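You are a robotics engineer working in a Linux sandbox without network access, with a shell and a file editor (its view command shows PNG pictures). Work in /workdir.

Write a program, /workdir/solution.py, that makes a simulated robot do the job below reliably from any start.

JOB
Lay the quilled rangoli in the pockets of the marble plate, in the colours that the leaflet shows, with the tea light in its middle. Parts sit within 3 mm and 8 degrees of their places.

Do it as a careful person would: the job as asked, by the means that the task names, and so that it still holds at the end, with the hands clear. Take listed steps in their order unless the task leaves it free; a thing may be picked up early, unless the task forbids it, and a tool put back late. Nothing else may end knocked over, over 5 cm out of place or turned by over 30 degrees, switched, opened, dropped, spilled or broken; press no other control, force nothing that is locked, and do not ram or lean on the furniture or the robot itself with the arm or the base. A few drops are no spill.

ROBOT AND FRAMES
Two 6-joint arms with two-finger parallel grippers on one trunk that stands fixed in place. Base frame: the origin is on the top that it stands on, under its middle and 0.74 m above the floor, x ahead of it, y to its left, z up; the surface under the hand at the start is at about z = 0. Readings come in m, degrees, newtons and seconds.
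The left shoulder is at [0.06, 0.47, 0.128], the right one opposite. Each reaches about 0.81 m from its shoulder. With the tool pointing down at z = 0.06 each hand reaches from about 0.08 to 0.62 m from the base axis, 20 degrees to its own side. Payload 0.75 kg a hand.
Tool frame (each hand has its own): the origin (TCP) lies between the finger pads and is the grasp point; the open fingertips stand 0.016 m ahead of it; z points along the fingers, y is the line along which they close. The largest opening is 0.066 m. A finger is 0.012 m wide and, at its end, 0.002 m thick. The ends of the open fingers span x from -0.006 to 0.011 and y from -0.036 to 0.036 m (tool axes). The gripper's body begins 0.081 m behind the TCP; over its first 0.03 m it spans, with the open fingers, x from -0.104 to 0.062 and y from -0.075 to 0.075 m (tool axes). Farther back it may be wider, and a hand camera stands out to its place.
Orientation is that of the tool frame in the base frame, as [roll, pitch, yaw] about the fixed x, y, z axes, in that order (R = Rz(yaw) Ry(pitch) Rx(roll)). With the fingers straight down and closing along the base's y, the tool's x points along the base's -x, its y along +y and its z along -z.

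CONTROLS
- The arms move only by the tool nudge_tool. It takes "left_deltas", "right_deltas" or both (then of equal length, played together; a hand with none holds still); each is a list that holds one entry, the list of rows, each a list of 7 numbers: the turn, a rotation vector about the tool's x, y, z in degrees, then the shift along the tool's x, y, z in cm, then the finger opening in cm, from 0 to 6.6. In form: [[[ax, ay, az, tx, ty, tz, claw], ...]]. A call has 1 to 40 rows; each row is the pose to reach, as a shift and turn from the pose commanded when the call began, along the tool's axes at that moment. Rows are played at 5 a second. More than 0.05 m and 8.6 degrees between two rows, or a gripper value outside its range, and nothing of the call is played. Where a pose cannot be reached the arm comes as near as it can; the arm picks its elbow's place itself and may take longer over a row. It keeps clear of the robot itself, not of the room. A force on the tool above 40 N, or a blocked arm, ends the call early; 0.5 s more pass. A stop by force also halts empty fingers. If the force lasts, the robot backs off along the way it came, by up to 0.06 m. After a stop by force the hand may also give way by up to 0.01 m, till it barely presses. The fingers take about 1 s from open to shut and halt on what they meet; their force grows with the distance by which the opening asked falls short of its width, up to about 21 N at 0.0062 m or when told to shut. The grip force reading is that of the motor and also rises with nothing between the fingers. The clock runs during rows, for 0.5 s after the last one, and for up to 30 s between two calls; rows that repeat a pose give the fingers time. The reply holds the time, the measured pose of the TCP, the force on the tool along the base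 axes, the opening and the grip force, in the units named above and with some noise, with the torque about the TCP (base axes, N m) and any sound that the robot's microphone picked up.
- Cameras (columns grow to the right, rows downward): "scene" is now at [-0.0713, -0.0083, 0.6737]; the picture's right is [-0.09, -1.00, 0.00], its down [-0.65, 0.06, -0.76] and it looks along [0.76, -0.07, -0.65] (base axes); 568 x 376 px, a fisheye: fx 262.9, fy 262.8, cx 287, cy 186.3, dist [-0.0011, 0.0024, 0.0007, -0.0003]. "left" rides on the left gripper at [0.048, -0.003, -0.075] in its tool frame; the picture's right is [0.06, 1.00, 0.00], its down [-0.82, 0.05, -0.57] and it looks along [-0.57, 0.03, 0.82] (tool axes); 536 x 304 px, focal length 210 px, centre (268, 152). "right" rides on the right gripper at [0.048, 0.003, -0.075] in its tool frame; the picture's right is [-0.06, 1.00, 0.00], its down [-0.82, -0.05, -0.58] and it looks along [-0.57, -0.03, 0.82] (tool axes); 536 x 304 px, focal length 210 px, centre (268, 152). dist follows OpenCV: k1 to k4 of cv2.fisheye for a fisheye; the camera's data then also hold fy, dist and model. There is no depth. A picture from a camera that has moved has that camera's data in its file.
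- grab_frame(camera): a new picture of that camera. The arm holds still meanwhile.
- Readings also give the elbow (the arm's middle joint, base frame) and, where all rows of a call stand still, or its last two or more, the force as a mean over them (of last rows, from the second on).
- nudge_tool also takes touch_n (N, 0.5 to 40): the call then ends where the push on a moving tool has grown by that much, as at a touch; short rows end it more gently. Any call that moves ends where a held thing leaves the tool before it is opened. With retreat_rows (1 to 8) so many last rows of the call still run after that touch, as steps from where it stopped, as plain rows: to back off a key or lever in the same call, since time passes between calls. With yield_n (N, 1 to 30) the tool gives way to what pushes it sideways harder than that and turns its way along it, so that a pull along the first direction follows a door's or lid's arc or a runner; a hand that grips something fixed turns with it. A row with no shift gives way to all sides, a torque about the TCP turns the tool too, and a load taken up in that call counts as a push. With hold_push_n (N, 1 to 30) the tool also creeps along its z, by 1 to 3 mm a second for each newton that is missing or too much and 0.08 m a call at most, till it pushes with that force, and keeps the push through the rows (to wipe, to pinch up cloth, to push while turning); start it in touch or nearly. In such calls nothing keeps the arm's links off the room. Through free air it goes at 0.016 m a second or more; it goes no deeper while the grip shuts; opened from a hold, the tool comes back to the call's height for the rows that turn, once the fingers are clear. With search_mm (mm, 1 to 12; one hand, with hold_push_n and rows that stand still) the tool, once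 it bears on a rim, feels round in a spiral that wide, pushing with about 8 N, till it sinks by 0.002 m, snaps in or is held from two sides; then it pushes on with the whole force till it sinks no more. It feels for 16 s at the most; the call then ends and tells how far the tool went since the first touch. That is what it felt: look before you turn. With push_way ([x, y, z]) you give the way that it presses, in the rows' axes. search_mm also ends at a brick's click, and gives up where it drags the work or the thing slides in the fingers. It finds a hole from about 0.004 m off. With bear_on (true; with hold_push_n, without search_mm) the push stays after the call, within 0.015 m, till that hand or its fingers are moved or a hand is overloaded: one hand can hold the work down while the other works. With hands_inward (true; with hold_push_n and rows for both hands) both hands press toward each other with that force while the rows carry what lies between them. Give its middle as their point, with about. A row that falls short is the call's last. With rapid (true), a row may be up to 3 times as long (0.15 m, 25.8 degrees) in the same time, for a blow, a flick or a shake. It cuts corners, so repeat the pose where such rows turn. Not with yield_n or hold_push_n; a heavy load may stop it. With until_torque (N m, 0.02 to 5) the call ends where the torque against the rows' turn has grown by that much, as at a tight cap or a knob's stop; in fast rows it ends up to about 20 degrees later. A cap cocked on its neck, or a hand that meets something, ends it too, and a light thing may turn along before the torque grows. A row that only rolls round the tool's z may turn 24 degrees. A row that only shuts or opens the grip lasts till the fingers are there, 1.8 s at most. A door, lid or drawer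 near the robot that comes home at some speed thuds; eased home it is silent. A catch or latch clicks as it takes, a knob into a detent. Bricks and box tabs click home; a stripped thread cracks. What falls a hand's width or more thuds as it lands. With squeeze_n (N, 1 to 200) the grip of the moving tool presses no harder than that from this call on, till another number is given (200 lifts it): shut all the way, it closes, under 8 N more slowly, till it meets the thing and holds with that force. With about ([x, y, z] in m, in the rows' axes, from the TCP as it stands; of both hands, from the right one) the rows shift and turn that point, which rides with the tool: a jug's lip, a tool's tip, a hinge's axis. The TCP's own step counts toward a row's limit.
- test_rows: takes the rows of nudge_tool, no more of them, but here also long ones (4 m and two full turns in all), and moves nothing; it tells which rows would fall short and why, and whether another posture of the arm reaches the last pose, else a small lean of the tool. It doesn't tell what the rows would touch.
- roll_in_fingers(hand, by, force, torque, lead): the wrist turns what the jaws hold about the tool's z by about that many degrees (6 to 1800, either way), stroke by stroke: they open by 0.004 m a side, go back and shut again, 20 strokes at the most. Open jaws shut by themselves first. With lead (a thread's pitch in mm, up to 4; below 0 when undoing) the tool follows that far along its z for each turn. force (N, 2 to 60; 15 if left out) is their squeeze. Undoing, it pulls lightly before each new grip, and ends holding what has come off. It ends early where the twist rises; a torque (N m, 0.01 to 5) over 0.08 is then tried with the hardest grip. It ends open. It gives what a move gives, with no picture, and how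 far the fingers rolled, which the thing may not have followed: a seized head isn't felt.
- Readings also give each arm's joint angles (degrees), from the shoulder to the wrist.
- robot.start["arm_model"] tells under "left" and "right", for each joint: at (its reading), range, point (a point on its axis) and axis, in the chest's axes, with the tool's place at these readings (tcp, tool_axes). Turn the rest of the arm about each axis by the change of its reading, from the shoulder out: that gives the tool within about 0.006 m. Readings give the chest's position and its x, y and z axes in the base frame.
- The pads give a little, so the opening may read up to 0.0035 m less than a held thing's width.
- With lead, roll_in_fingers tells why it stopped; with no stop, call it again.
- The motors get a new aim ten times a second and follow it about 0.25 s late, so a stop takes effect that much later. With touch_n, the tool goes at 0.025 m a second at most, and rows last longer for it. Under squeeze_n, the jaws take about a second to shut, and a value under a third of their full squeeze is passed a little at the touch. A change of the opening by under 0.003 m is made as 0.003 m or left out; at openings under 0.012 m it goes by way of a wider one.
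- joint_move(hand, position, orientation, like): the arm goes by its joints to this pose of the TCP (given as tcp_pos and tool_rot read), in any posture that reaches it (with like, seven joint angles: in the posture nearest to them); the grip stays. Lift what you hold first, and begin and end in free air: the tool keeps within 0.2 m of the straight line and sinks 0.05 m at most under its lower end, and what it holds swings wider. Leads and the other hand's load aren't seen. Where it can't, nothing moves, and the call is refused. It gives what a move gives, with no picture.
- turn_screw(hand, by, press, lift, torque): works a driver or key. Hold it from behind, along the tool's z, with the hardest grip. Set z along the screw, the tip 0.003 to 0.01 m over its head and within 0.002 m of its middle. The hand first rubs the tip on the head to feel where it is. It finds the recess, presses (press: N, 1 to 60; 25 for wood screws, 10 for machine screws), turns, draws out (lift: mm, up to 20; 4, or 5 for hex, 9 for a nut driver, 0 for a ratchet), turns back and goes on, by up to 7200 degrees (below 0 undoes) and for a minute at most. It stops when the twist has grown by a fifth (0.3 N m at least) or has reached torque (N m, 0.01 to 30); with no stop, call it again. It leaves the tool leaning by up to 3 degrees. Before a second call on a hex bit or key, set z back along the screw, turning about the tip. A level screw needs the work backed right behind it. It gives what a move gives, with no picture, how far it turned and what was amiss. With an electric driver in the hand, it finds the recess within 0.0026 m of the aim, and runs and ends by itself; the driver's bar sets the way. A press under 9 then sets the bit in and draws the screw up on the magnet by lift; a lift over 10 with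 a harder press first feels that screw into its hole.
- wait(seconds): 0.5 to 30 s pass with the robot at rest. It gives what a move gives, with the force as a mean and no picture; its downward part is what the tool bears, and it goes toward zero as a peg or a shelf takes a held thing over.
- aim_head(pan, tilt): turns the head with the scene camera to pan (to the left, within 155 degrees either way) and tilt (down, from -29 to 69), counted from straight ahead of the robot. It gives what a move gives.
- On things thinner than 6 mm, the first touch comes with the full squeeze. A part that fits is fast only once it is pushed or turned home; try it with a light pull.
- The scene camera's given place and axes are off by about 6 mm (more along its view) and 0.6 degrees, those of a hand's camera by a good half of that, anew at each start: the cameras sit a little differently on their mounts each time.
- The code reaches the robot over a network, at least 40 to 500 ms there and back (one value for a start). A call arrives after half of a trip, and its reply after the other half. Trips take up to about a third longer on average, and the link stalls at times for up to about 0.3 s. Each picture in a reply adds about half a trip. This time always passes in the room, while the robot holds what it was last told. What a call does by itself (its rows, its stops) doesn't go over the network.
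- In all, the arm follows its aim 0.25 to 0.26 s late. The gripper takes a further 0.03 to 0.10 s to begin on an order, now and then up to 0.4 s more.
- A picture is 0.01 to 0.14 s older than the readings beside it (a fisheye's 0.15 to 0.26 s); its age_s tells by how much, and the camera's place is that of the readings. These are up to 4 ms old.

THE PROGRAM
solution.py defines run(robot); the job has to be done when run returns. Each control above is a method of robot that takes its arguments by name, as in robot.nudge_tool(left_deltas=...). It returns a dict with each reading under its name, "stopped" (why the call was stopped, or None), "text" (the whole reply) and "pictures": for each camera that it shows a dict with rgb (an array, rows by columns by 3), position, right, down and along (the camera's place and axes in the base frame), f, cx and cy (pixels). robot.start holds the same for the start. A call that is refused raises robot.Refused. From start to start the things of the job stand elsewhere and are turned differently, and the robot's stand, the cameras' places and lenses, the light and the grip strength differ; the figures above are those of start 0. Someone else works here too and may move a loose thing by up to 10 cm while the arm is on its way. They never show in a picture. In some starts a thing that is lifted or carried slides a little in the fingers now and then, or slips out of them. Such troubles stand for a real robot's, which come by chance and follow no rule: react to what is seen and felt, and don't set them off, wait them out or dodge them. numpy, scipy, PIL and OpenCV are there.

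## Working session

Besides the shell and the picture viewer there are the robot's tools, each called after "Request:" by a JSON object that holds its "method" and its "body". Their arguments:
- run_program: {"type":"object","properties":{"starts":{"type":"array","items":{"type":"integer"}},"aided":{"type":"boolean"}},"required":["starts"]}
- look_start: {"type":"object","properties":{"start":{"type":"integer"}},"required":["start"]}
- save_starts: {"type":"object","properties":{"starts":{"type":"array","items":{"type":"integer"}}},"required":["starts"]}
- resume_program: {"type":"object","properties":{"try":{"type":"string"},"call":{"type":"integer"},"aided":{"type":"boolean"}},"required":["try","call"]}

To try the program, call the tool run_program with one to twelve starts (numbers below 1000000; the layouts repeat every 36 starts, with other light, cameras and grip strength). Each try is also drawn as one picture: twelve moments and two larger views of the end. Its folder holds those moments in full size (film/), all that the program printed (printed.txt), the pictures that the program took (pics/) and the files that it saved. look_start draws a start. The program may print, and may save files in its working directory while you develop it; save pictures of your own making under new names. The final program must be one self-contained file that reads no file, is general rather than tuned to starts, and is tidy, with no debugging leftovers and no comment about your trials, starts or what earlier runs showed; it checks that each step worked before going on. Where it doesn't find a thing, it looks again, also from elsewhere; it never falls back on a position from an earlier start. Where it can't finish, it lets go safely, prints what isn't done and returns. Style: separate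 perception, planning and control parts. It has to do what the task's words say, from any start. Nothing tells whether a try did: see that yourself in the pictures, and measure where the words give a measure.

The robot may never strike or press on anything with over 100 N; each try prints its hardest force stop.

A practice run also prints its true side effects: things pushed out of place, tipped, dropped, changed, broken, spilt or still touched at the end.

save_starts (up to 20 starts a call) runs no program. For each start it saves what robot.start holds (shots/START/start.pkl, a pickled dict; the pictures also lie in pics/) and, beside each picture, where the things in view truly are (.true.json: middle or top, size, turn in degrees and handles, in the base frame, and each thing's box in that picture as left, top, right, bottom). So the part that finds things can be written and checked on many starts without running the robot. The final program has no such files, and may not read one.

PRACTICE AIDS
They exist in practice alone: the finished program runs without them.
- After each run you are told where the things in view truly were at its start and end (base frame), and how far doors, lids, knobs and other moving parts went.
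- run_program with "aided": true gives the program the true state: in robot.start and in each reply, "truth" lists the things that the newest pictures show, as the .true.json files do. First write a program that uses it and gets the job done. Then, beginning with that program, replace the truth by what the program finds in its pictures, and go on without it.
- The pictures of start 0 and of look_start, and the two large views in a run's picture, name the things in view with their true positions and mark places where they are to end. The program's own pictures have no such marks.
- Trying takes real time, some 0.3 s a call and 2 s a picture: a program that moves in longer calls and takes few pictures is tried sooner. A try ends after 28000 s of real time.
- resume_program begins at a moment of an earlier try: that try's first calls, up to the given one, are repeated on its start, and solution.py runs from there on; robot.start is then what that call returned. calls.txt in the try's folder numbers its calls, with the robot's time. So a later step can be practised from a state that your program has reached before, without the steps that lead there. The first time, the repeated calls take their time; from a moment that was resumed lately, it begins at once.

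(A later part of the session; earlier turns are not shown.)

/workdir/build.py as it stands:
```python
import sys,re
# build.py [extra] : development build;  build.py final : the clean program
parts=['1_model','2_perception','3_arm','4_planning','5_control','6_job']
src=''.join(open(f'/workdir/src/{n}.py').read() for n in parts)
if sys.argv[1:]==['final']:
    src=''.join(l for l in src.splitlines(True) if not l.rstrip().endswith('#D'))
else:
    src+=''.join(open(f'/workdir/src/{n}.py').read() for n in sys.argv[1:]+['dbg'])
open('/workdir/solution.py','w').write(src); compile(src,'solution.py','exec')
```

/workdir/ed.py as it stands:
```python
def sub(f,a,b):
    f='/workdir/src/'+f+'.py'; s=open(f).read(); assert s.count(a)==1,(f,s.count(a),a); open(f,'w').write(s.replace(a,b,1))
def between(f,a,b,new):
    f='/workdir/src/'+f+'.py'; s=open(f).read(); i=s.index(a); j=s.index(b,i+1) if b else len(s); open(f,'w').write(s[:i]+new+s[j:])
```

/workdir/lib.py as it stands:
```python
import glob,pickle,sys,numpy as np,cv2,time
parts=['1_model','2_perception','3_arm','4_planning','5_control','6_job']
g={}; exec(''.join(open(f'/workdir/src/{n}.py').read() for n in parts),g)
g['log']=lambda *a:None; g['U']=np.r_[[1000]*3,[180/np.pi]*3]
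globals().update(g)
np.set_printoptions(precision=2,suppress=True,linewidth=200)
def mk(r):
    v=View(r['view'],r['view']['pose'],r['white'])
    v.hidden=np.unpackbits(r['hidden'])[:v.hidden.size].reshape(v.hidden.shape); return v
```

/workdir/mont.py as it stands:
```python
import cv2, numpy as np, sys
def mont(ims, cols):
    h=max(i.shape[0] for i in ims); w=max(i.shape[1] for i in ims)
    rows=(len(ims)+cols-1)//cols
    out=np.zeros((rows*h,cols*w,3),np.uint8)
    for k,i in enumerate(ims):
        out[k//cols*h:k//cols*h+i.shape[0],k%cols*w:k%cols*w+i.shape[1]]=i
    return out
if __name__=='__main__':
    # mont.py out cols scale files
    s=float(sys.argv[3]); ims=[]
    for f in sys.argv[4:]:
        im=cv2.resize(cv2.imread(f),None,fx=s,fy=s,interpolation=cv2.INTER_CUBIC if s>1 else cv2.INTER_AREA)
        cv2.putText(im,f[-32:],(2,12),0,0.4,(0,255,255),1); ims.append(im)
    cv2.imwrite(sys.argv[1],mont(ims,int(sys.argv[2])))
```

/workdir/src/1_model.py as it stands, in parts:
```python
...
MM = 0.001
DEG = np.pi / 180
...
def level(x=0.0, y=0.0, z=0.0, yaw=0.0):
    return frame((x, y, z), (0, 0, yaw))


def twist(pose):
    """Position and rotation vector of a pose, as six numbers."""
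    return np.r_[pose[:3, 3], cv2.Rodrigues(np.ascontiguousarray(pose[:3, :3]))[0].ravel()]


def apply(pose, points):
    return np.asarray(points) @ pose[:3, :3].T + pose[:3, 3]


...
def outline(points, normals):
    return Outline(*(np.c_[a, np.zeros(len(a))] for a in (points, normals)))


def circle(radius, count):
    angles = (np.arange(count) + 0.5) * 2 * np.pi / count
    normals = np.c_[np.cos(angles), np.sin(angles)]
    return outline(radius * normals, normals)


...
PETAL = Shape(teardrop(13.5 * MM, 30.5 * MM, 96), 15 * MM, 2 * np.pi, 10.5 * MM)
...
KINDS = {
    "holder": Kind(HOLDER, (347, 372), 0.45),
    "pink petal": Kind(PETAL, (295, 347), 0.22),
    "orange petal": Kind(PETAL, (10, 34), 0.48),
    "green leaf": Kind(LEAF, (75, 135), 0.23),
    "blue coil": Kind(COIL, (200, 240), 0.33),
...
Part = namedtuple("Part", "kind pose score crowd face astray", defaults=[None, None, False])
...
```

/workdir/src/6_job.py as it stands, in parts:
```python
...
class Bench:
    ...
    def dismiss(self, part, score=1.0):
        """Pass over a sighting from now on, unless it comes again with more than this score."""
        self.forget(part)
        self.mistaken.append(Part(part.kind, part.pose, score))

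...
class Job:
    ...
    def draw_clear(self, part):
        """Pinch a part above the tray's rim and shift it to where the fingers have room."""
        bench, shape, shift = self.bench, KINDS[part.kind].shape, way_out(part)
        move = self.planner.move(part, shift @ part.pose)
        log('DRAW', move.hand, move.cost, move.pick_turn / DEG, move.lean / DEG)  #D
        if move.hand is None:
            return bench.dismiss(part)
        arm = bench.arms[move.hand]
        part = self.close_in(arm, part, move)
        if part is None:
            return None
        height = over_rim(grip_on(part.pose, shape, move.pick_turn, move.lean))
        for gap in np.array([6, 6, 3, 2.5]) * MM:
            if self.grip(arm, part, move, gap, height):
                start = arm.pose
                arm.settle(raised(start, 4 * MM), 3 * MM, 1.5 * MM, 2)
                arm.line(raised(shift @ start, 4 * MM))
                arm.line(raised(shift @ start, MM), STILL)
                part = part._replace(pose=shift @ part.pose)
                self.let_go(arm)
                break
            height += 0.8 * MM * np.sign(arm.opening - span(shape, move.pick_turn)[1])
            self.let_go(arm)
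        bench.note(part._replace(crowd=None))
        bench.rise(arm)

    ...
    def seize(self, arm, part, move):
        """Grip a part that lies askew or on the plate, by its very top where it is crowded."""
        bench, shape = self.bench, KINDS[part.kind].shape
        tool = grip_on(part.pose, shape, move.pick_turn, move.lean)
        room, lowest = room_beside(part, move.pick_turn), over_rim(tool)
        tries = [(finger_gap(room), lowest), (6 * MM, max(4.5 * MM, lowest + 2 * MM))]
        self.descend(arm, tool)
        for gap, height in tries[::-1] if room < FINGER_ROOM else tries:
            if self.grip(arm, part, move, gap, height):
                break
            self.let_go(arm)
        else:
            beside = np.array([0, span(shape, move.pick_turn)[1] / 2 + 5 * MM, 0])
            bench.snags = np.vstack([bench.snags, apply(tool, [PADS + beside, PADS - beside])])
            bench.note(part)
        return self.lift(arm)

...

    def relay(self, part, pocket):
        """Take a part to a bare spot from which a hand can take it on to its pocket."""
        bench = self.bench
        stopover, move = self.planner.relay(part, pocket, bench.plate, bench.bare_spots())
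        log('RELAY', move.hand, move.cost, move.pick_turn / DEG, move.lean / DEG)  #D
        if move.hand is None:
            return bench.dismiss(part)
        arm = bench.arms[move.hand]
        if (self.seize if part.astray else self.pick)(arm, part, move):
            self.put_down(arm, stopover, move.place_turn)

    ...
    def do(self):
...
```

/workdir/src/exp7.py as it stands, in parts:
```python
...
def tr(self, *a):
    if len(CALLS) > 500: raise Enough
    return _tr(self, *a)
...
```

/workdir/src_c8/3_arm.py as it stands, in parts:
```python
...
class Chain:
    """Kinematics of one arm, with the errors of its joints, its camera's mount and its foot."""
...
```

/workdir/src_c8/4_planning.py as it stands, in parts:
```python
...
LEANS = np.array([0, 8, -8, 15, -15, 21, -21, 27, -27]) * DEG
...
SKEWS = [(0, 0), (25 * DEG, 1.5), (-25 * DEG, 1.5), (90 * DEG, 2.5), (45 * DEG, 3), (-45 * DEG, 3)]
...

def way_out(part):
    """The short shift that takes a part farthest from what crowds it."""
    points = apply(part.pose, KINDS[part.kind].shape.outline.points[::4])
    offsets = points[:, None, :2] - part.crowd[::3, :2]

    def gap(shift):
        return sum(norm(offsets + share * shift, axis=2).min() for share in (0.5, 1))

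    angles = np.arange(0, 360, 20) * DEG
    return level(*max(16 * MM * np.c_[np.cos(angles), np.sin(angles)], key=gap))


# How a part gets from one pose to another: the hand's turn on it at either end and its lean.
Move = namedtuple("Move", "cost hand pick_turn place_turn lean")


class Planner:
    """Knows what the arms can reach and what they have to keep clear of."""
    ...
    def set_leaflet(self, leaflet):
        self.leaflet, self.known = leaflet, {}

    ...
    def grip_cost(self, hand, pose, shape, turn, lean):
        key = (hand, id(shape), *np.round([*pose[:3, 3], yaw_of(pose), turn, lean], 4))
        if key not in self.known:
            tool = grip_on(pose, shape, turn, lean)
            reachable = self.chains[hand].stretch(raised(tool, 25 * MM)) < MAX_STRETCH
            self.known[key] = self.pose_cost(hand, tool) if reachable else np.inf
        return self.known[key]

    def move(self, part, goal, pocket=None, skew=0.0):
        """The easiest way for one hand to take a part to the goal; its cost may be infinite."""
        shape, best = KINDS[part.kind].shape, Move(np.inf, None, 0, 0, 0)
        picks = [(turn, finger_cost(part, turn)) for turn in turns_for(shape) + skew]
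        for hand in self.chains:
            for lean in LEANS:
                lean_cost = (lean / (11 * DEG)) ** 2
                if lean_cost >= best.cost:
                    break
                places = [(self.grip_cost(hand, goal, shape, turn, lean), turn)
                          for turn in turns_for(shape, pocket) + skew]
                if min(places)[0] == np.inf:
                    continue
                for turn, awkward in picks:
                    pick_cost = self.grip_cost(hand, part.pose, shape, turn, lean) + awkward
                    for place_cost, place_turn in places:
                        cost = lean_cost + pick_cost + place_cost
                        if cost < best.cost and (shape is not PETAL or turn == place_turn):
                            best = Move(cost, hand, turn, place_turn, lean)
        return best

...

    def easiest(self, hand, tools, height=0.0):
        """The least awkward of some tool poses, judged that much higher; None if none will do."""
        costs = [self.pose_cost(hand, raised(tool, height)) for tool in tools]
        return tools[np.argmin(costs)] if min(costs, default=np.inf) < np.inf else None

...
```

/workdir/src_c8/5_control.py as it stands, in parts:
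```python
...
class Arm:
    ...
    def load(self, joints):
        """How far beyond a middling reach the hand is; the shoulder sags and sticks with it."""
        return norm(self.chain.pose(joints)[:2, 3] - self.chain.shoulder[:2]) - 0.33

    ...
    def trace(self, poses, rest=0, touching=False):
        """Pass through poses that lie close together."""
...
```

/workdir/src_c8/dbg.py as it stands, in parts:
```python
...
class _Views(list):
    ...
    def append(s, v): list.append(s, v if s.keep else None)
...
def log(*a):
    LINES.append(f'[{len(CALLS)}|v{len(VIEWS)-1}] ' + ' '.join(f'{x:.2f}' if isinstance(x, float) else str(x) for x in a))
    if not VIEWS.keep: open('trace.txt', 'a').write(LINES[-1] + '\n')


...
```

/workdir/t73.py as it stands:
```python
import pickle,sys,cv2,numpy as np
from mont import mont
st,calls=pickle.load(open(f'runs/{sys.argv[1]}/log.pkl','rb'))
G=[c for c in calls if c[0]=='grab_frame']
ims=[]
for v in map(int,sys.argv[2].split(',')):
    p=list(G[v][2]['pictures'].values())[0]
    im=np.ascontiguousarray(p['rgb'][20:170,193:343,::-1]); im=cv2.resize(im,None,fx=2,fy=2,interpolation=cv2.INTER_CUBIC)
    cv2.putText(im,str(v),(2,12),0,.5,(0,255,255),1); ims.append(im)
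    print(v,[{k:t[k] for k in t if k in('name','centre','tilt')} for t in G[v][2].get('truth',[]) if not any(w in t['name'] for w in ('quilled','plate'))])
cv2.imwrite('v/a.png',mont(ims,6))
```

```bash
cd /workdir; cat > e76.py <<'E'
from ed import *
between('4_planning','def way_out','# How a part gets','''def ways_out(part):
    """The short shifts that take a part farthest from what crowds it, the best first."""
    points = apply(part.pose, KINDS[part.kind].shape.outline.points[::4])
    offsets = points[:, None, :2] - part.crowd[::3, :2]

    def gap(shift):
        return sum(norm(offsets + share * shift, axis=2).min() for share in (0.5, 1))

    shifts = circle(16 * MM, 18).points[:, :2]
    return [level(*shift) for shift in sorted(shifts, key=gap, reverse=True)[:6]]


''')
sub('4_planning','''Move = namedtuple("Move", "cost hand pick_turn place_turn lean")
''','''Move = namedtuple("Move", "cost hand pick_turn place_turn lean")
NO_MOVE = Move(np.inf, None, 0, 0, 0)
''')
sub('4_planning','shape, best = KINDS[part.kind].shape, Move(np.inf, None, 0, 0, 0)','shape, best = KINDS[part.kind].shape, NO_MOVE')
between('4_planning','    def relay(','    def easiest','''    def move_aside(self, part, goal, limit=np.inf):
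        """The easiest move that need not be exact, so that a skewed grip will do."""
        best = NO_MOVE
        for skew, penalty in SKEWS if KINDS[part.kind].shape.period else SKEWS[:1]:
            if penalty < min(best.cost, limit):
                move = self.move(part, goal, skew=skew)
                if move.cost + penalty < best.cost:
                    best = move._replace(cost=move.cost + penalty)
        return best

    def relay(self, part, pocket, plate, spots):
        """A free spot and the move to it, from which a hand can take the part to its pocket."""
        period, best, goal = KINDS[part.kind].shape.period, NO_MOVE, None
        for spot, yaw in product(spots, np.arange(0, period or 1, 60 * DEG)):
            between = Part(part.kind, level(*spot, 0, yaw), part.score)
            second = self.move(between, plate @ pocket.seat, pocket)
            if second.cost < best.cost:
                first = self.move_aside(part, between.pose, best.cost - second.cost)
                if first.cost + second.cost < best.cost:
                    best, goal = first._replace(cost=first.cost + second.cost), between.pose
        return goal, best

''')
between('6_job','''        bench, shape, shift = self.bench, KINDS''','''        arm = bench.arms[move.hand]
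        part = self.close_in''','''        bench, shape = self.bench, KINDS[part.kind].shape
        for shift in ways_out(part):
            move = self.planner.move_aside(part, shift @ part.pose)
            log('DRAW', move.hand, move.cost, move.pick_turn / DEG, move.lean / DEG)  #D
            if move.hand:
                break
        else:
            return bench.dismiss(part)
''')
E
python3 e76.py; ls shots | head -50 | tr '\n' ' '; ls shots/0 shots/0/pics; python3 -c "
import json;d=json.load(open('shots/0/pics/000_scene.true.json'));print(type(d)); 
for t in (d if isinstance(d,list) else d.get('things',d))[:40]: print(t)" | cut -c1-230 | head -30
```

```text
0 1 10 11 12 13 14 15 16 17 18 19 2 20 21 22 23 24 25 26 27 28 29 3 30 31 32 33 34 35 4 5 6 7 8 9 shots/0:
pics
start.pkl

shots/0/pics:
000_left.json
000_left.png
000_left.true.json
000_right.json
000_right.png
000_right.true.json
000_scene.json
000_scene.png
000_scene.true.json
<class 'dict'>
{'name': 'marble rangoli plate', 'centre': [0.337, -0.006, 0.007], 'size': [0.25, 0.25, 0.014], 'yaw': -83.0, 'tilt': 0, 'foot_top_z': [0.0, 0.014], 'box': [230, 233, 316, 306]}
{'name': 'large quilled petal', 'centre': [0.354, 0.296, 0.012], 'size': [0.044, 0.027, 0.015], 'yaw': 151.0, 'tilt': 0, 'foot_top_z': [0.004, 0.019], 'box': [170, 259, 182, 274]}
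{'name': 'large quilled leaf', 'centre': [0.216, 0.24, 0.008], 'size': [0.046, 0.019, 0.015], 'yaw': -62.0, 'tilt': 0, 'foot_top_z': [0.0, 0.015], 'box': [180, 301, 198, 314]}
{'name': 'large quilled coil', 'centre': [0.323, 0.374, 0.012], 'size': [0.023, 0.023, 0.015], 'yaw': -95.0, 'tilt': 0, 'foot_top_z': [0.004, 0.019], 'box': [148, 269, 157, 279]}
{'name': 'large quilled petal', 'centre': [0.274, 0.209, 0.012], 'size': [0.044, 0.027, 0.015], 'yaw': -93.0, 'tilt': 0, 'foot_top_z': [0.004, 0.019], 'box': [193, 283, 209, 295]}
{'name': 'large quilled leaf', 'centre': [0.446, 0.285, 0.012], 'size': [0.046, 0.019, 0.015], 'yaw': -93.0, 'tilt': 0, 'foot_top_z': [0.004, 0.019], 'box': [177, 239, 191, 247]}
{'name': 'large quilled coil', 'centre': [0.385, 0.447, 0.008], 'size': [0.023, 0.023, 0.015], 'yaw': -136.0, 'tilt': 0, 'foot_top_z': [0.0, 0.015], 'box': [133, 254, 142, 264]}
{'name': 'large quilled petal', 'centre': [0.262, 0.446, 0.008], 'size': [0.044, 0.027, 0.015], 'yaw': -177.0, 'tilt': 0, 'foot_top_z': [0.0, 0.015], 'box': [123, 283, 135, 300]}
{'name': 'large quilled leaf', 'centre': [0.446, 0.361, 0.012], 'size': [0.046, 0.019, 0.015], 'yaw': 83.0, 'tilt': 0, 'foot_top_z': [0.004, 0.019], 'box': [156, 240, 170, 248]}
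{'name': 'large quilled coil', 'centre': [0.37, 0.216, 0.012], 'size': [0.023, 0.023, 0.015], 'yaw': -20.0, 'tilt': 0, 'foot_top_z': [0.004, 0.019], 'box': [197, 257, 206, 266]}
{'name': 'large quilled petal', 'centre': [0.331, -0.219, 0.012], 'size': [0.044, 0.027, 0.015], 'yaw': 101.0, 'tilt': 0, 'foot_top_z': [0.004, 0.019], 'box': [336, 257, 351, 268]}
{'name': 'large quilled leaf', 'centre': [0.274, -0.295, 0.012], 'size': [0.046, 0.019, 0.015], 'yaw': -80.0, 'tilt': 0, 'foot_top_z': [0.004, 0.019], 'box': [365, 269, 380, 279]}
{'name': 'large quilled coil', 'centre': [0.331, -0.371, 0.012], 'size': [0.023, 0.023, 0.015], 'yaw': -90.0, 'tilt': 0, 'foot_top_z': [0.004, 0.019], 'box': [385, 251, 393, 259]}
{'name': 'large quilled petal', 'centre': [0.274, -0.219, 0.012], 'size': [0.044, 0.027, 0.015], 'yaw': 95.0, 'tilt': 0, 'foot_top_z': [0.004, 0.019], 'box': [340, 273, 356, 283]}
{'name': 'large quilled leaf', 'centre': [0.331, -0.295, 0.012], 'size': [0.046, 0.019, 0.015], 'yaw': -88.0, 'tilt': 0, 'foot_top_z': [0.004, 0.019], 'box': [360, 254, 375, 262]}
{'name': 'large quilled coil', 'centre': [0.274, -0.371, 0.012], 'size': [0.023, 0.023, 0.015], 'yaw': -96.0, 'tilt': 0, 'foot_top_z': [0.004, 0.019], 'box': [390, 265, 400, 274]}
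```

```bash
cd /workdir; cat > t81.py <<'E'
import glob,re,json,numpy as np
np.set_printoptions(precision=0,suppress=True)
def truth(n):
    T={}
    for f in glob.glob(f'shots/{n%36}/pics/*.true.json'):
        d=json.load(open(f)); 
        for t in d['things']: T[t['name'],tuple(t['centre'])]=t
    return list(T.values())
if __name__=='__main__':
  print(sorted({t['name'] for t in truth(0)}))
  for r in sorted(glob.glob('runs/0[12]*_start*/trace.txt')):
    n=int(re.search(r'start(\d+)',r)[1]); T=truth(n); txt=open(r).read()
    if 'DROP' in txt: continue
    seen=[]
    for m in re.finditer(r'\[(\d+)\|v\d+\] inspect (\w+ ?[a-z]*) ([\d.]+) \d+ ([\d.]+) \S+ \[\s*(\S+)\s+(\S+)\s+(\S+)\s+\S+\s+\S+\s+([-\d.]+)',txt):
        k=m[2].strip().split()[-1]
        if float(m[3])<.65 or float(m[4])<.6: continue
        p=np.array([float(m[5]),float(m[6])]); yaw=np.radians(float(m[8]))
        if k=='petal': p-=8.5*np.array([np.cos(yaw),np.sin(yaw)])
        C=[np.array(t['centre'][:2])*1000 for t in T if k in t['name'] and (k!='light' or 'holder' not in t['name'])]
        if not C: continue
        d=min(np.linalg.norm(p-c) for c in C)
        relay=any(abs(p[0]-x)<14 and abs(p[1]-y)<14 for x in(125,170,380) for y in range(-180,181,60))
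        if d>8 and not relay and all(np.linalg.norm(p-q)>25 for q in seen): seen.append(p); print(r[5:-10],m[1],m[2],p,round(d),m[7])
E
python3 t81.py
```

```text
['large quilled coil', 'large quilled leaf', 'large quilled petal', 'marble rangoli plate']
011_start2 165 orange petal [ 339. -218.] 58 4.19
012_start0 195 orange petal [ 383. -221.] 52 4.04
012_start0 282 green leaf [205. 242.] 11 -0.07
012_start0 310 green leaf [ 333. -226.] 69 3.88
012_start0 353 green leaf [ 390. -448.] 164 -0.16
012_start0 447 yellow coil [393. 445.] 8 -0.
012_start0 481 yellow coil [ 394. -368.] 63 3.98
012_start2 84 pink petal [297. 207.] 73 4.04
012_start2 180 orange petal [ 339. -219.] 58 4.05
012_start2 293 green leaf [298. 437.] 14 -0.11
012_start2 329 green leaf [ 346. -354.] 88 3.91
012_start2 403 blue coil [278. 379.] 13 4.01
012_start2 427 blue coil [340. 307.] 11 3.99
012_start2 477 yellow coil [349. 230.] 11 3.98
012_start2 500 yellow coil [ 333. -462.] 105 -0.
013_start21 80 pink petal [393. 242.] 8 4.01
013_start21 105 pink petal [ 283. -265.] 10 4.03
013_start21 127 pink petal [273. 389.] 8 -0.
013_start21 165 orange petal [ 394. -263.] 63 4.03
013_start21 190 orange petal [ 338. -265.] 9 4.03
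013_start21 256 green leaf [328.  51.] 218 11.42
013_start21 300 green leaf [245.  10.] 302 10.74
013_start21 367 green leaf [442. 319.] 9 3.96
013_start21 392 green leaf [ 428. -383.] 104 3.92
013_start21 415 green leaf [ 340. -339.] 11 3.88
013_start21 436 green leaf [ 283. -341.] 10 3.86
013_start21 541 blue coil [ 284. -417.] 10 4.
013_start21 623 yellow coil [ 524. -413.] 194 -0.01
013_start21 644 yellow coil [ 341. -416.] 11 4.
014_start16 141 pink petal [ 281. -159.] 29 4.05
014_start16 218 orange petal [ 366. -120.] 50 4.03
014_start16 309 green leaf [ 393. -224.] 65 3.87
014_start16 468 yellow coil [ 341. -281.] 8 4.01
014_start16 489 yellow coil [ 466. -341.] 136 -0.04
014_start3 355 green leaf [ 381. -322.] 92 3.85
014_start3 366 green leaf [ 415. -280.] 91 3.89
014_start3 535 yellow coil [ 512. -264.] 190 -0.02
014_start4 207 orange petal [ 340. -318.] 59 4.04
014_start4 317 green leaf [ 409. -492.] 160 3.85
014_start4 328 green leaf [ 367. -423.] 91 3.9
014_start4 443 blue coil [ 232. -473.] 8 4.01
014_start4 530 yellow coil [ 363. -499.] 87 4.
014_start4 532 yellow coil [ 289. -472.] 8 4.01
014_start5 222 orange petal [ 387. -270.] 56 4.04
014_start5 384 green leaf [ 427. -423.] 124 3.93
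014_start5 518 yellow coil [ 400. -383.] 79 4.01
015_start1 130 pink petal [ 264. -173.] 11 4.02
015_start1 233 orange petal [ 322. -173.] 10 4.04
015_start1 370 green leaf [ 263. -248.] 11 3.92
015_start1 394 green leaf [ 320. -249.] 12 3.86
015_start1 417 green leaf [ 500. -249.] 169 -0.08
015_start1 597 blue coil [ 263. -325.] 12 3.99
015_start1 642 yellow coil [ 497. -412.] 189 0.
015_start1 667 yellow coil [ 319. -325.] 12 3.99
015_start11 177 orange petal [ 328. -223.] 47 4.03
015_start11 200 orange petal [ 274. -223.] 8 4.01
015_start11 293 green leaf [ 273. -299.] 9 3.88
015_start11 314 green leaf [ 447. -402.] 197 -0.16
015_start11 316 green leaf [ 216. -298.] 8 3.92
015_start11 426 blue coil [ 215. -374.] 9 4.
015_start11 471 yellow coil [ 272. -375.] 10 3.99
015_start11 493 yellow coil [ 404. -397.] 126 4.01
015_start16 199 orange petal [ 366. -120.] 50 4.03
015_start16 401 green leaf [ 392. -223.] 64 3.88
015_start16 582 yellow coil [ 466. -341.] 136 -0.03
015_start3 361 green leaf [ 381. -322.] 92 3.87
015_start3 541 yellow coil [ 512. -263.] 190 -0.02
017_start14 165 pink petal [200. 386.] 14 -0.02
017_start14 406 green leaf [ 513. -185.] 183 -0.02
017_start14 525 blue coil [308.  15.] 287 12.48
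017_start14 576 yellow coil [ 498. -413.] 219 0.
017_start23 92 pink petal [308. 378.] 11 4.03
017_start23 140 pink petal [221. 525.] 13 -0.03
017_start23 177 orange petal [216. 263.] 9 4.
017_start23 223 orange petal [ 335. -164.] 55 4.04
017_start23 247 green leaf [386. 418.] 13 3.92
017_start23 270 green leaf [387. 342.] 11 3.87
017_start23 295 green leaf [247. 356.] 11 3.89
017_start23 350 green leaf [ 338. -315.] 90 3.89
017_start23 416 blue coil [273. 263.] 9 3.99
017_start23 461 blue coil [332. 521.] 14 -0.03
017_start23 487 yellow coil [311. 331.] 10 4.
017_start23 532 yellow coil [ 428. -458.] 201 -0.01
017_start30 319 green leaf [ 510. -350.] 207 -0.14
017_start30 499 yellow coil [ 514. -241.] 200 0.02
017_start32 201 orange petal [ 340. -317.] 59 4.03
017_start32 342 green leaf [ 340. -470.] 95 3.91
017_start32 524 blue coil [236. -22.] 310 12.35
017_start32 726 yellow coil [ 331. -404.] 84 4.
017_start33 123 pink petal [286. 399.] 11 4.01
017_start33 143 pink petal [234. 332.] 10 4.05
017_start33 188 orange petal [233. 256.] 10 4.03
017_start33 213 orange petal [ 345. -165.] 59 4.04
017_start33 258 green leaf [406. 330.] 11 3.93
017_start33 281 green leaf [406. 406.] 11 3.84
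017_start33 331 green leaf [ 320. -314.] 89 3.93
017_start33 377 green leaf [189. 515.] 11 -0.09
017_start5 180 orange petal [ 388. -270.] 57 4.04
017_start5 342 green leaf [ 427. -421.] 123 3.96
017_start5 497 yellow coil [ 400. -380.] 80 4.02
019_start1 148 pink petal [ 264. -173.] 11 4.02
019_start1 220 orange petal [ 321. -174.] 11 4.02
019_start1 295 green leaf [ 320. -249.] 11 3.88
019_start1 316 green leaf [ 263. -249.] 11 3.9
019_start1 340 green leaf [ 500. -249.] 169 -0.09
019_start1 468 blue coil [ 263. -325.] 12 3.99
019_start1 516 yellow coil [ 319. -325.] 12 3.99
019_start1 540 yellow coil [ 497. -412.] 189 0.
019_start33 87 pink petal [286. 400.] 11 4.
019_start33 108 pink petal [234. 332.] 10 4.04
019_start33 158 orange petal [233. 256.] 10 4.03
019_start33 181 orange petal [ 345. -166.] 58 4.03
019_start33 230 green leaf [406. 330.] 11 3.91
019_start33 253 green leaf [406. 406.] 11 3.85
019_start33 358 green leaf [ 320. -313.] 89 3.94
019_start33 445 green leaf [193. 515.] 15 -0.05
019_start33 485 blue coil [293. 280.] 10 3.99
019_start33 509 blue coil [338. 359.] 11 4.03
019_start33 554 yellow coil [338. 502.] 12 0.
019_start33 599 yellow coil [ 453. -448.] 224 -0.02
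022_start39 171 orange petal [327. 344.] 32 4.01
022_start39 401 green leaf [ 381. -322.] 92 3.93
022_start39 567 yellow coil [ 513. -263.] 191 -0.02
022_start47 183 orange petal [ 328. -224.] 47 4.04
022_start47 208 orange petal [ 274. -224.] 9 4.03
022_start47 298 green leaf [ 273. -299.] 9 3.86
022_start47 322 green leaf [ 446. -402.] 197 -0.14
022_start47 324 green leaf [ 216. -298.] 9 3.86
022_start47 426 blue coil [ 215. -375.] 9 4.
022_start47 472 yellow coil [ 272. -375.] 10 3.99
022_start47 494 yellow coil [ 404. -397.] 125 4.
022_start52 254 orange petal [ 318. -135.] 8 4.05
022_start52 318 orange petal [ 365. -121.] 50 4.02
022_start52 540 green leaf [ 392. -223.] 64 3.89
022_start52 658 blue coil [ 285. -292.] 8 3.86
022_start52 677 yellow coil [ 341. -281.] 8 4.
022_start52 697 yellow coil [ 465. -341.] 136 -0.01
022_start69 86 pink petal [286. 400.] 11 4.02
022_start69 107 pink petal [234. 333.] 10 4.04
022_start69 153 orange petal [233. 256.] 10 4.02
022_start69 175 orange petal [ 345. -165.] 58 4.02
022_start69 221 green leaf [406. 330.] 11 3.94
022_start69 244 green leaf [406. 407.] 11 3.85
022_start69 265 green leaf [ 320. -313.] 89 3.96
022_start69 335 green leaf [189. 515.] 11 -0.04
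022_start69 374 blue coil [293. 280.] 10 4.
022_start69 396 blue coil [338. 359.] 10 4.02
022_start69 442 yellow coil [338. 503.] 12 0.01
022_start69 486 yellow coil [ 453. -448.] 224 -0.01
023_start3 217 pink petal [ 260. -198.] 33 4.03
024_start46 207 orange petal [ 386. -221.] 55 4.03
024_start46 361 green leaf [ 513. -383.] 202 -0.02
024_start46 506 yellow coil [ 376. -369.] 45 4.
024_start49 177 orange petal [ 389. -165.] 58 4.04
024_start49 398 green leaf [ 455. -457.] 245 -0.14
024_start49 520 blue coil [300. 463.] 15 -0.03
024_start49 562 blue coil [336. 249.] 11 4.
024_start49 608 yellow coil [389. 402.] 9 4.01
024_start49 654 yellow coil [ 516. -228.] 208 0.02
024_start51 130 pink petal [264. 308.] 15 4.03
024_start51 218 orange petal [ 386. -267.] 55 4.04
024_start51 383 green leaf [ 404. -511.] 182 -0.08
024_start51 502 yellow coil [ 387. -343.] 96 4.
024_start53 166 pink petal [219. 474.] 16 4.02
024_start53 248 orange petal [ 340. -119.] 59 4.02
024_start53 426 green leaf [ 454. -318.] 213 -0.11
024_start53 589 yellow coil [ 469. -157.] 220 0.02
024_start54 131 pink petal [286. 327.] 18 4.
024_start54 262 orange petal [ 338. -270.] 57 4.05
024_start54 359 green leaf [ 399. -295.] 128 3.88
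024_start54 525 yellow coil [ 386. -547.] 164 -0.02
024_start55 253 green leaf [417. 407.] 29 4.12
024_start55 346 green leaf [ 389. -318.] 93 3.91
024_start55 489 yellow coil [ 512. -209.] 213 -0.
025_start56 453 orange petal [ 380. -221.] 49 4.03
025_start56 718 green leaf [344. 380.] 13 3.85
025_start56 801 green leaf [ 426. -396.] 138 3.89
025_start56 1055 yellow coil [ 381. -296.] 90 4.
025_start58 348 green leaf [ 419. -326.] 120 3.92
025_start58 442 yellow coil [ 465. -463.] 195 -0.03
025_start60 183 orange petal [ 389. -269.] 58 4.03
025_start60 244 orange petal [ 426. -279.] 95 4.02
025_start60 351 green leaf [324. 324.] 17 3.92
025_start60 394 green leaf [ 444. -462.] 163 3.93
025_start60 575 yellow coil [ 518. -359.] 197 3.95
025_start60 1161 yellow coil [ 496. -331.] 188 3.96
025_start60 1220 yellow coil [ 479. -299.] 191 3.99
025_start61 86 pink petal [315. 364.] 10 4.02
025_start61 107 pink petal [294. 267.] 9 4.02
025_start61 154 orange petal [232. 257.] 8 4.01
025_start61 201 orange petal [ 338. -173.] 57 4.03
025_start61 226 green leaf [344. 507.] 12 -0.05
025_start61 251 green leaf [406. 407.] 11 3.87
025_start61 274 green leaf [405. 331.] 10 3.93
025_start61 299 green leaf [ 361. -450.] 220 -0.09
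025_start61 367 blue coil [347. 256.] 9 4.01
025_start61 391 blue coil [256. 385.] 10 4.
025_start61 439 yellow coil [251. 436.] 11 3.99
025_start61 461 yellow coil [ 464. -301.] 184 -0.02
025_start62 132 pink petal [399. 253.] 8 4.02
025_start62 196 orange petal [ 387. -271.] 56 4.03
025_start62 241 green leaf [331. 298.] 9 3.92
025_start62 266 green leaf [454. 232.] 8 3.92
025_start62 366 green leaf [ 386. -423.] 96 3.92
025_start62 393 green leaf [455. 308.] 10 3.84
025_start62 436 blue coil [330. 229.] 9 4.
025_start62 480 blue coil [304. 420.] 11 -0.
025_start62 502 yellow coil [277. 278.] 9 4.
025_start62 526 yellow coil [ 387. -347.] 93 4.
025_start63 186 orange petal [ 387. -218.] 56 4.04
025_start63 353 green leaf [ 306. -233.] 67 3.93
025_start63 399 green leaf [ 424. -394.] 136 3.9
025_start63 540 yellow coil [ 434. -245.] 163 3.99
025_start64 211 orange petal [ 328. -223.] 47 4.05
025_start64 236 orange petal [ 273. -223.] 9 4.02
025_start64 342 green leaf [145. 310.] 22 -0.08
025_start64 365 green leaf [ 273. -298.] 8 3.88
025_start64 386 green leaf [ 216. -298.] 9 3.87
025_start64 408 green leaf [ 419. -492.] 240 -0.09
025_start64 480 blue coil [ 215. -373.] 9 4.
025_start64 527 yellow coil [ 315. -324.] 58 4.
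025_start64 549 yellow coil [ 272. -374.] 9 3.99
025_start65 212 orange petal [ 380. -325.] 50 4.03
025_start65 371 green leaf [ 373. -545.] 156 -0.06
025_start65 397 green leaf [ 325. -400.] 8 3.87
025_start65 530 blue coil [ 267. -476.] 9 4.
025_start65 581 blue coil [243. 143.] 26 3.97
025_start65 650 blue coil [225. 108.] 65 3.97
025_start65 674 yellow coil [359. 142.] 35 4.03
025_start65 699 yellow coil [ 324. -477.] 9 4.01
025_start65 721 yellow coil [ 368. -454.] 41 4.01
025_start67 175 orange petal [ 337. -219.] 56 4.04
025_start67 333 green leaf [ 337. -371.] 94 3.87
025_start67 447 yellow coil [ 397. -449.] 140 -0.02
025_start70 130 pink petal [ 206. -244.] 31 3.99
025_start70 193 orange petal [ 334. -218.] 53 4.04
025_start70 358 green leaf [ 463. -402.] 211 -0.07
025_start70 475 yellow coil [ 464. -339.] 186 -0.01
026_start49 178 orange petal [ 388. -166.] 57 4.12
026_start49 295 green leaf [ 454. -458.] 246 -0.15
026_start49 410 blue coil [285. 304.] 64 3.99
026_start49 500 yellow coil [ 515. -229.] 206 0.03
026_start56 182 orange petal [ 381. -219.] 50 4.03
026_start56 294 green leaf [339. 377.] 17 3.9
026_start56 318 green leaf [ 426. -395.] 139 3.93
026_start56 514 yellow coil [ 382. -296.] 91 4.
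026_start60 181 orange petal [ 389. -269.] 58 4.04
026_start60 331 green leaf [327. 323.] 18 3.9
026_start60 411 green leaf [ 444. -462.] 162 3.93
026_start60 598 yellow coil [ 519. -357.] 198 0.01
026_start65 212 orange petal [ 381. -325.] 50 4.04
026_start65 330 green leaf [ 374. -544.] 155 -0.03
026_start65 540 blue coil [265. 164.] 19 4.01
026_start65 593 yellow coil [ 324. -476.] 9 4.
026_start65 615 yellow coil [ 369. -454.] 41 4.03
028_start71 194 orange petal [ 336. -171.] 55 4.03
028_start71 404 green leaf [ 393. -355.] 157 3.9
028_start71 530 yellow coil [ 373. -427.] 140 -0.01
028_start72 186 orange petal [ 384. -222.] 53 4.04
028_start72 300 green leaf [206. 240.] 10 -0.04
028_start72 369 green leaf [ 388. -448.] 164 -0.15
028_start72 487 yellow coil [ 393. -369.] 62 3.99
028_start73 133 pink petal [ 264. -173.] 11 4.02
028_start73 204 orange petal [ 322. -173.] 10 4.04
028_start73 276 green leaf [ 264. -248.] 11 3.92
028_start73 301 green leaf [ 321. -249.] 11 3.87
028_start73 326 green leaf [ 501. -250.] 170 -0.03
028_start73 443 blue coil [ 263. -325.] 11 4.
028_start73 488 yellow coil [ 320. -325.] 12 4.
028_start73 510 yellow coil [ 498. -413.] 191 0.01
028_start74 170 orange petal [310. 230.] 62 4.03
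028_start74 198 orange petal [ 339. -220.] 58 4.04
028_start74 315 green leaf [299. 442.] 18 -0.1
028_start74 384 green leaf [ 345. -355.] 88 3.89
028_start74 527 yellow coil [ 332. -462.] 104 -0.01
028_start76 203 orange petal [ 340. -318.] 59 4.04
028_start76 297 green leaf [ 406. -493.] 159 3.95
028_start76 521 yellow coil [ 361. -499.] 85 4.01
028_start77 179 orange petal [ 387. -270.] 56 4.03
028_start77 333 green leaf [ 428. -420.] 123 3.91
028_start77 469 yellow coil [ 401. -380.] 81 3.99
028_start78 195 orange petal [ 333. -219.] 52 4.03
028_start78 360 green leaf [ 365. -472.] 196 -0.13
028_start78 405 blue coil [149. 258.] 19 -0.03
028_start78 538 yellow coil [ 462. -297.] 195 0.
028_start79 364 orange petal [ 388. -267.] 57 4.04
028_start79 481 green leaf [374. 266.] 79 3.93
028_start79 553 green leaf [ 455. -356.] 125 3.95
028_start79 678 yellow coil [ 466. -545.] 184 -0.02
028_start80 339 green leaf [ 384. -322.] 93 3.96
028_start80 500 yellow coil [ 429. -346.] 101 4.
028_start81 180 orange petal [ 328. -219.] 47 4.03
028_start81 346 green leaf [ 391. -472.] 208 -0.06
028_start81 489 yellow coil [ 455. -387.] 174 0.
028_start84 318 green leaf [ 467. -353.] 173 3.89
028_start84 584 yellow coil [ 372. -295.] 49 4.02
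028_start86 1228 green leaf [ 514. -184.] 183 -0.
028_start86 1369 yellow coil [ 499. -412.] 219 0.01
```

```bash
cd /workdir; cat > t82.py <<'E'
from lib import *
S=pickle.load(open('v/dc86.pkl','rb'))
ch={h:Chain(S['start'],h) for h in('left','right')}
P=Planner(ch); P.set_leaflet(S['leaflet']); print(twist(S['leaflet'][0])*g['U'],S['leaflet'][1])
ys=np.arange(0.72,-0.03,-0.03)
print('     ',''.join(f'{round(y*100):3d}' for y in ys))
for x in np.arange(0.6,0.07,-0.03):
    row=''
    for y in ys:
        n=0
        for yaw in np.arange(0,180,30)*DEG:
            pose=level(x,y,0,yaw)
            n+=any(P.grip_cost(h,pose,PETAL,t+s,l)<np.inf for h in (('left',) if y>.25 else ch) for s,_ in SKEWS for l in LEANS for t in (0,np.pi))
        row+='  '+('.' if n==6 else str(n))
    print(f'{x:.2f} ',row,flush=True)
E
time python3 t82.py
```

```text
[509.1   86.98   0.     0.     0.    -0.5 ] 0.24605662348298737
       72 69 66 63 60 57 54 51 48 45 42 39 36 33 30 27 24 21 18 15 12  9  6  3  0
0.60    .  .  .  .  .  .  .  .  .  .  .  .  0  0  0  0  0  0  0  0  0  0  0  0  0
0.57    .  .  .  .  .  .  .  .  .  .  .  .  0  0  0  0  0  0  0  0  0  0  0  0  0
0.54    .  .  .  .  .  .  .  .  .  .  .  .  0  0  0  0  0  0  0  0  0  0  0  0  0
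0.51    .  .  .  .  .  .  .  .  .  .  .  .  .  0  0  0  0  0  0  0  0  0  0  0  0
0.48    .  .  .  .  .  .  .  .  .  .  .  .  .  .  .  .  .  .  .  .  .  .  .  .  .
0.45    .  .  .  .  .  .  .  .  .  .  .  .  .  .  .  .  .  .  .  .  .  .  .  .  .
0.42    .  .  .  .  .  .  .  .  .  .  .  .  .  .  .  .  .  .  .  .  .  .  .  .  .
0.39    .  .  .  .  .  .  .  .  .  .  .  .  .  .  .  .  .  .  .  .  .  .  .  .  .
0.36    .  .  .  .  .  .  .  .  .  .  .  .  .  .  .  .  .  .  .  .  .  .  .  .  .
0.33    .  .  .  .  .  .  .  .  .  .  .  .  .  .  .  .  .  .  .  .  .  .  .  .  .
0.30    .  .  .  .  .  .  .  .  .  .  .  .  .  .  .  .  .  .  .  .  .  .  .  .  .
0.27    .  .  .  .  .  .  .  .  .  .  .  .  .  .  .  .  .  .  .  .  .  .  .  .  .
0.24    .  .  .  .  .  .  .  .  .  .  .  .  .  .  .  .  .  .  .  .  .  .  .  .  .
0.21    .  .  .  .  .  .  .  .  .  .  .  .  .  .  .  .  .  .  .  .  .  .  .  .  .
0.18    .  .  .  .  .  .  .  5  0  3  .  .  .  .  .  .  .  .  .  .  .  .  .  .  .
0.15    .  .  .  .  .  .  0  0  0  0  0  0  .  .  .  .  .  .  .  .  .  .  .  .  .
0.12    .  .  .  .  .  0  0  0  0  0  0  0  5  .  .  .  .  .  .  .  .  .  .  .  .
0.09    .  .  .  .  .  0  0  0  0  0  0  0  0  .  .  .  .  .  .  .  .  .  .  .  .
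real	2m34.846s
user	2m34.466s
sys	0m0.347s
```

```bash
cd /workdir; sed -i "s/^DROPS = .*/DROPS = ['plate', 'holder', 'rim', 'plate', 'rim', 'plate', 'holder', 'rim', 'plate', 'plate']/; s/> 500: raise/> 620: raise/" src/exp7.py; python3 build.py state exp7
```

```text
(no output)
```

Request:
{"method": "resume_program", "body": {"try": "028_start76", "call": 566, "aided": true}}

```text
start 76: the program ran to its end; ended at 2051 s after 655 calls; force stops 0; side effects: none; picture: runs/030_start76/film.png
truly, at the start (base frame, m): marble rangoli plate middle [0.292, -0.102, 0.007], turned -96.0 degrees; large quilled petal middle [0.302, 0.159, 0.012], turned -41.0 degrees; large quilled leaf middle [0.237, 0.247, 0.012], turned -103.0 degrees; large quilled coil middle [0.335, 0.364, 0.008], turned 119.0 degrees; large quilled petal middle [0.224, 0.109, 0.012], turned -93.0 degrees; large quilled leaf middle [0.396, 0.185, 0.012], turned -93.0 degrees; large quilled coil middle [0.301, 0.286, 0.012], turned -159.0 degrees; large quilled petal middle [0.217, 0.359, 0.008], turned 60.0 degrees; large quilled leaf middle [0.396, 0.261, 0.012], turned 83.0 degrees; large quilled coil middle [0.246, 0.158, 0.012], turned 103.0 degrees; large quilled petal middle [0.281, -0.319, 0.012], turned 101.0 degrees; large quilled leaf middle [0.224, -0.395, 0.012], turned -80.0 degrees; large quilled coil middle [0.281, -0.471, 0.012], turned -90.0 degrees; large quilled petal middle [0.224, -0.319, 0.012], turned 95.0 degrees; large quilled leaf middle [0.281, -0.395, 0.012], turned -88.0 degrees; large quilled coil middle [0.224, -0.471, 0.012], turned -96.0 degrees
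truly, at the end (base frame, m): marble rangoli plate middle [0.292, -0.102, 0.007], turned -96.0 degrees; large quilled petal middle [0.35, -0.108, 0.017], turned -6.0 degrees; large quilled leaf middle [0.219, -0.048, 0.017], turned -36.0 degrees; large quilled coil middle [0.392, -0.113, 0.017], turned -91.0 degrees; large quilled petal middle [0.316, -0.156, 0.017], turned -66.0 degrees; large quilled leaf middle [0.374, -0.066, 0.017], turned -156.0 degrees; large quilled coil middle [0.352, -0.02, 0.017], turned 130.0 degrees; large quilled petal middle [0.268, -0.048, 0.017], turned 114.0 degrees; large quilled leaf middle [0.302, -0.013, 0.017], turned 84.0 degrees; large quilled coil middle [0.251, -0.009, 0.017], turned 97.0 degrees; large quilled petal middle [0.327, -0.055, 0.017], turned 54.0 degrees; large quilled leaf middle [0.365, -0.154, 0.017], turned -36.0 degrees; large quilled coil middle [0.333, -0.195, 0.017], turned -1.0 degrees; large quilled petal middle [0.257, -0.15, 0.017], turned -126.0 degrees; large quilled leaf middle [0.21, -0.139, 0.017], turned -157.0 degrees; large quilled coil middle [0.233, -0.184, 0.017], turned -44.0 degrees
Not laid: tea light
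cpu 96 calls 655 views 230 MB 350
```

```bash
cd /workdir; grep -E "DROP|STUDY|flame|RELAY|grip|==|CHECK|INTERR|REVIEW|PUTB" runs/030_start76/trace.txt | cut -c1-130 | grep -v "on purpose" | head -90
```

```text
[2|v0] == tea light [ 420.16 -595.89    2.  ] pocket 19 right 0.00 0.00 
[10|v2] grip 36.70 [-1.16  0.31  0.7   0.14 -0.21  0.05]
[12|v2] DROP plate 66.21 [ 315.22 -165.11   56.18]
[23|v5] == tea light [ 313.98 -165.17    2.  ] pocket 19 right 0.01 0.00 astray
[29|v8]   flame 0.9753196 0.20051539
[29|v8] STUDY tea light [ 314.77 -165.82   25.82] 5.00 -120.00
[33|v9] RELAY right 0.02 180.00 0.00
[41|v9] grip 36.70 [ 0.24  0.79  0.29 -0.11 -0.04  0.08]
[48|v9] == tea light [ 125. -120.    0.] pocket 19 right 0.01 0.00 
[55|v11] grip 36.70 [-0.32  0.07  1.06 -0.03  0.05 -0.22]
[57|v11] DROP holder 13.58 [ 282.82 -105.44   55.01]
[68|v14] == tea light [ 291.71 -105.51    2.  ] pocket 19 right 0.00 0.00 astray
[74|v17]   flame 0.950229 0.2074409
[74|v17] STUDY tea light [ 280.87 -107.24   29.22] 15.00 -150.00
[78|v18] RELAY right 0.05 180.00 0.00
[85|v18] grip 36.70 [ 0.27 -0.08 -0.16  0.18  0.33 -0.44]
[92|v18] == tea light [ 125. -120.    0.] pocket 19 right 0.01 0.00 
[99|v20] grip 36.70 [-0.04  0.91  0.62 -0.12  0.07 -0.3 ]
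[101|v20] DROP rim 133.10 [ 167.97 -141.26   56.97]
[112|v23] == tea light [ 160.08 -144.72    2.  ] pocket 19 right 0.01 0.00 astray
[118|v26]   flame 0.9948287 0.028029986
[118|v26] STUDY tea light
[163|v48] == tea light [ 156.72 -144.16    2.  ] pocket 19 right 0.01 0.00 
[166|v49] == tea light [ 158.31 -144.11   -0.  ] pocket 19 right 0.08 0.00 
[173|v51] grip 36.70 [ 1.17 -0.75  2.08  0.25  0.11 -0.37]
[175|v51] DROP plate 107.35 [ 230.82 -185.34   57.58]
[186|v54] == tea light [ 228.83 -185.65    2.  ] pocket 19 right 0.00 0.00 astray
[192|v57]   flame 0.98450446 0.20560615
[192|v57] STUDY tea light [ 229.65 -187.02   26.  ] 5.00 -105.00
[196|v58] RELAY right 0.02 180.00 0.00
[203|v58] grip 36.70 [ 0.09  0.06  0.4  -0.15  0.03 -0.27]
[210|v58] == tea light [ 125. -120.    0.] pocket 19 right 0.01 0.00 
[217|v60] grip 36.70 [-0.16 -0.77 -0.5   0.09  0.05  0.1 ]
[219|v60] DROP rim 117.08 [ 207.02 -174.31   54.64]
[226|v61] == tea light [ 205.23 -175.42    2.  ] pocket 19 right 0.00 0.00 astray
[232|v64]   flame 0.9729059 0.20604849
[232|v64] STUDY tea light [ 206.12 -176.55   15.09] 5.00 -105.00
[236|v65] RELAY right 0.33 240.00 0.00
[244|v65] grip 36.70 [-0.99 -1.89 -0.43  0.32 -0.18 -0.46]
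[252|v65] == tea light [ 125. -120.    0.] pocket 19 right 0.01 0.00 
[260|v67] grip 36.70 [-0.44 -1.22  0.53  0.26 -0.08  0.36]
[262|v67] DROP plate 91.72 [ 210.15 -135.96   55.95]
[273|v70] == tea light [ 208.4  -137.42    2.  ] pocket 19 right 0.00 0.00 astray
[279|v73]   flame 0.9793239 0.18556897
[279|v73] STUDY tea light [ 208.81 -137.66   25.48] 5.00 -135.00
[283|v74] RELAY right 0.03 180.00 0.00
[288|v74] grip 37.00 [ 1.13  0.21  0.01 -0.08 -0.08  0.43]
[295|v74] == tea light [ 125. -120.    0.] pocket 19 right 0.01 0.00 
[305|v76] grip 36.70 [-1.33 -0.16 -0.26 -0.01 -0.32 -0.53]
[307|v76] DROP holder 21.51 [ 273.96 -104.98   57.76]
[314|v77] == tea light [ 270.58 -106.66    2.  ] pocket 19 right 0.00 0.00 astray
[320|v80]   flame 0.97613263 0.21117567
[320|v80] STUDY tea light [ 272.51 -106.44   28.82] 5.00 -135.00
[324|v81] RELAY right 0.02 180.00 0.00
[331|v81] grip 37.00 [-0.29 -0.34 -0.68 -0.03  0.08 -0.03]
[339|v81] == tea light [ 125. -120.    0.] pocket 19 right 0.01 0.00 
[348|v83] grip 37.00 [ 0.16 -0.32  0.34  0.17 -0.29  0.35]
[350|v83] DROP rim 119.75 [ 193.64 -165.8    56.11]
[365|v88] REVIEW [[1.0, 1.0, 1.0, 0.9, 0.9, 0.9, 0.9, 0.8, 0.8, nan, nan, 0.9, 0.8, nan, nan, nan, 0.8, 1.0, 0.9], [1.0, 0.9, 1.0,
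[455|v132] == tea light [337.14  -0.25   2.  ] pocket 19 right 0.49 0.00 astray
[461|v135] STUDY tea light
[551|v179] == tea light [ 360.56 -188.55    2.  ] pocket 19 right 0.01 0.00 astray
[557|v182] STUDY tea light
[557|v182] == tea light [330.85   0.28   2.  ] pocket 19 right 0.38 0.00 astray
[563|v185] STUDY tea light
```

```bash
cd /workdir; sed -i 's/im=np.ascontiguousarray(p\[.rgb.\]\[20:170,193:343,::-1\])/im=np.ascontiguousarray(p["rgb"][0:200,168:368,::-1])/; /print(v,/d; s/mont(ims,6)/mont(ims,4)/' t73.py; python3 t73.py 030_start76 24,25,26,84,85,86,87,88; grep -A8 "350|v83" runs/030_start76/trace.txt | cut -c1-150 | tail -7
```

```text
[357|v84] looked (np.float64(0.23416384194321757), np.float64(-0.16292681339116316))
[359|v85] looked (np.float64(0.3341638419432176), np.float64(-0.16292681339116316))
[361|v86] looked (np.float64(0.13416384194321757), np.float64(-0.16292681339116316))
[365|v88] REVIEW [[1.0, 1.0, 1.0, 0.9, 0.9, 0.9, 0.9, 0.8, 0.8, nan, nan, 0.9, 0.8, nan, nan, nan, 0.8, 1.0, 0.9], [1.0, 0.9, 1.0, 1.0, 0.9, 0.9, 0.9,
[367|v89] looked (0.26, np.float64(-0.54))
[369|v90] looked (0.44, np.float64(-0.44))
[371|v91] looked (0.34, np.float64(-0.36))
```

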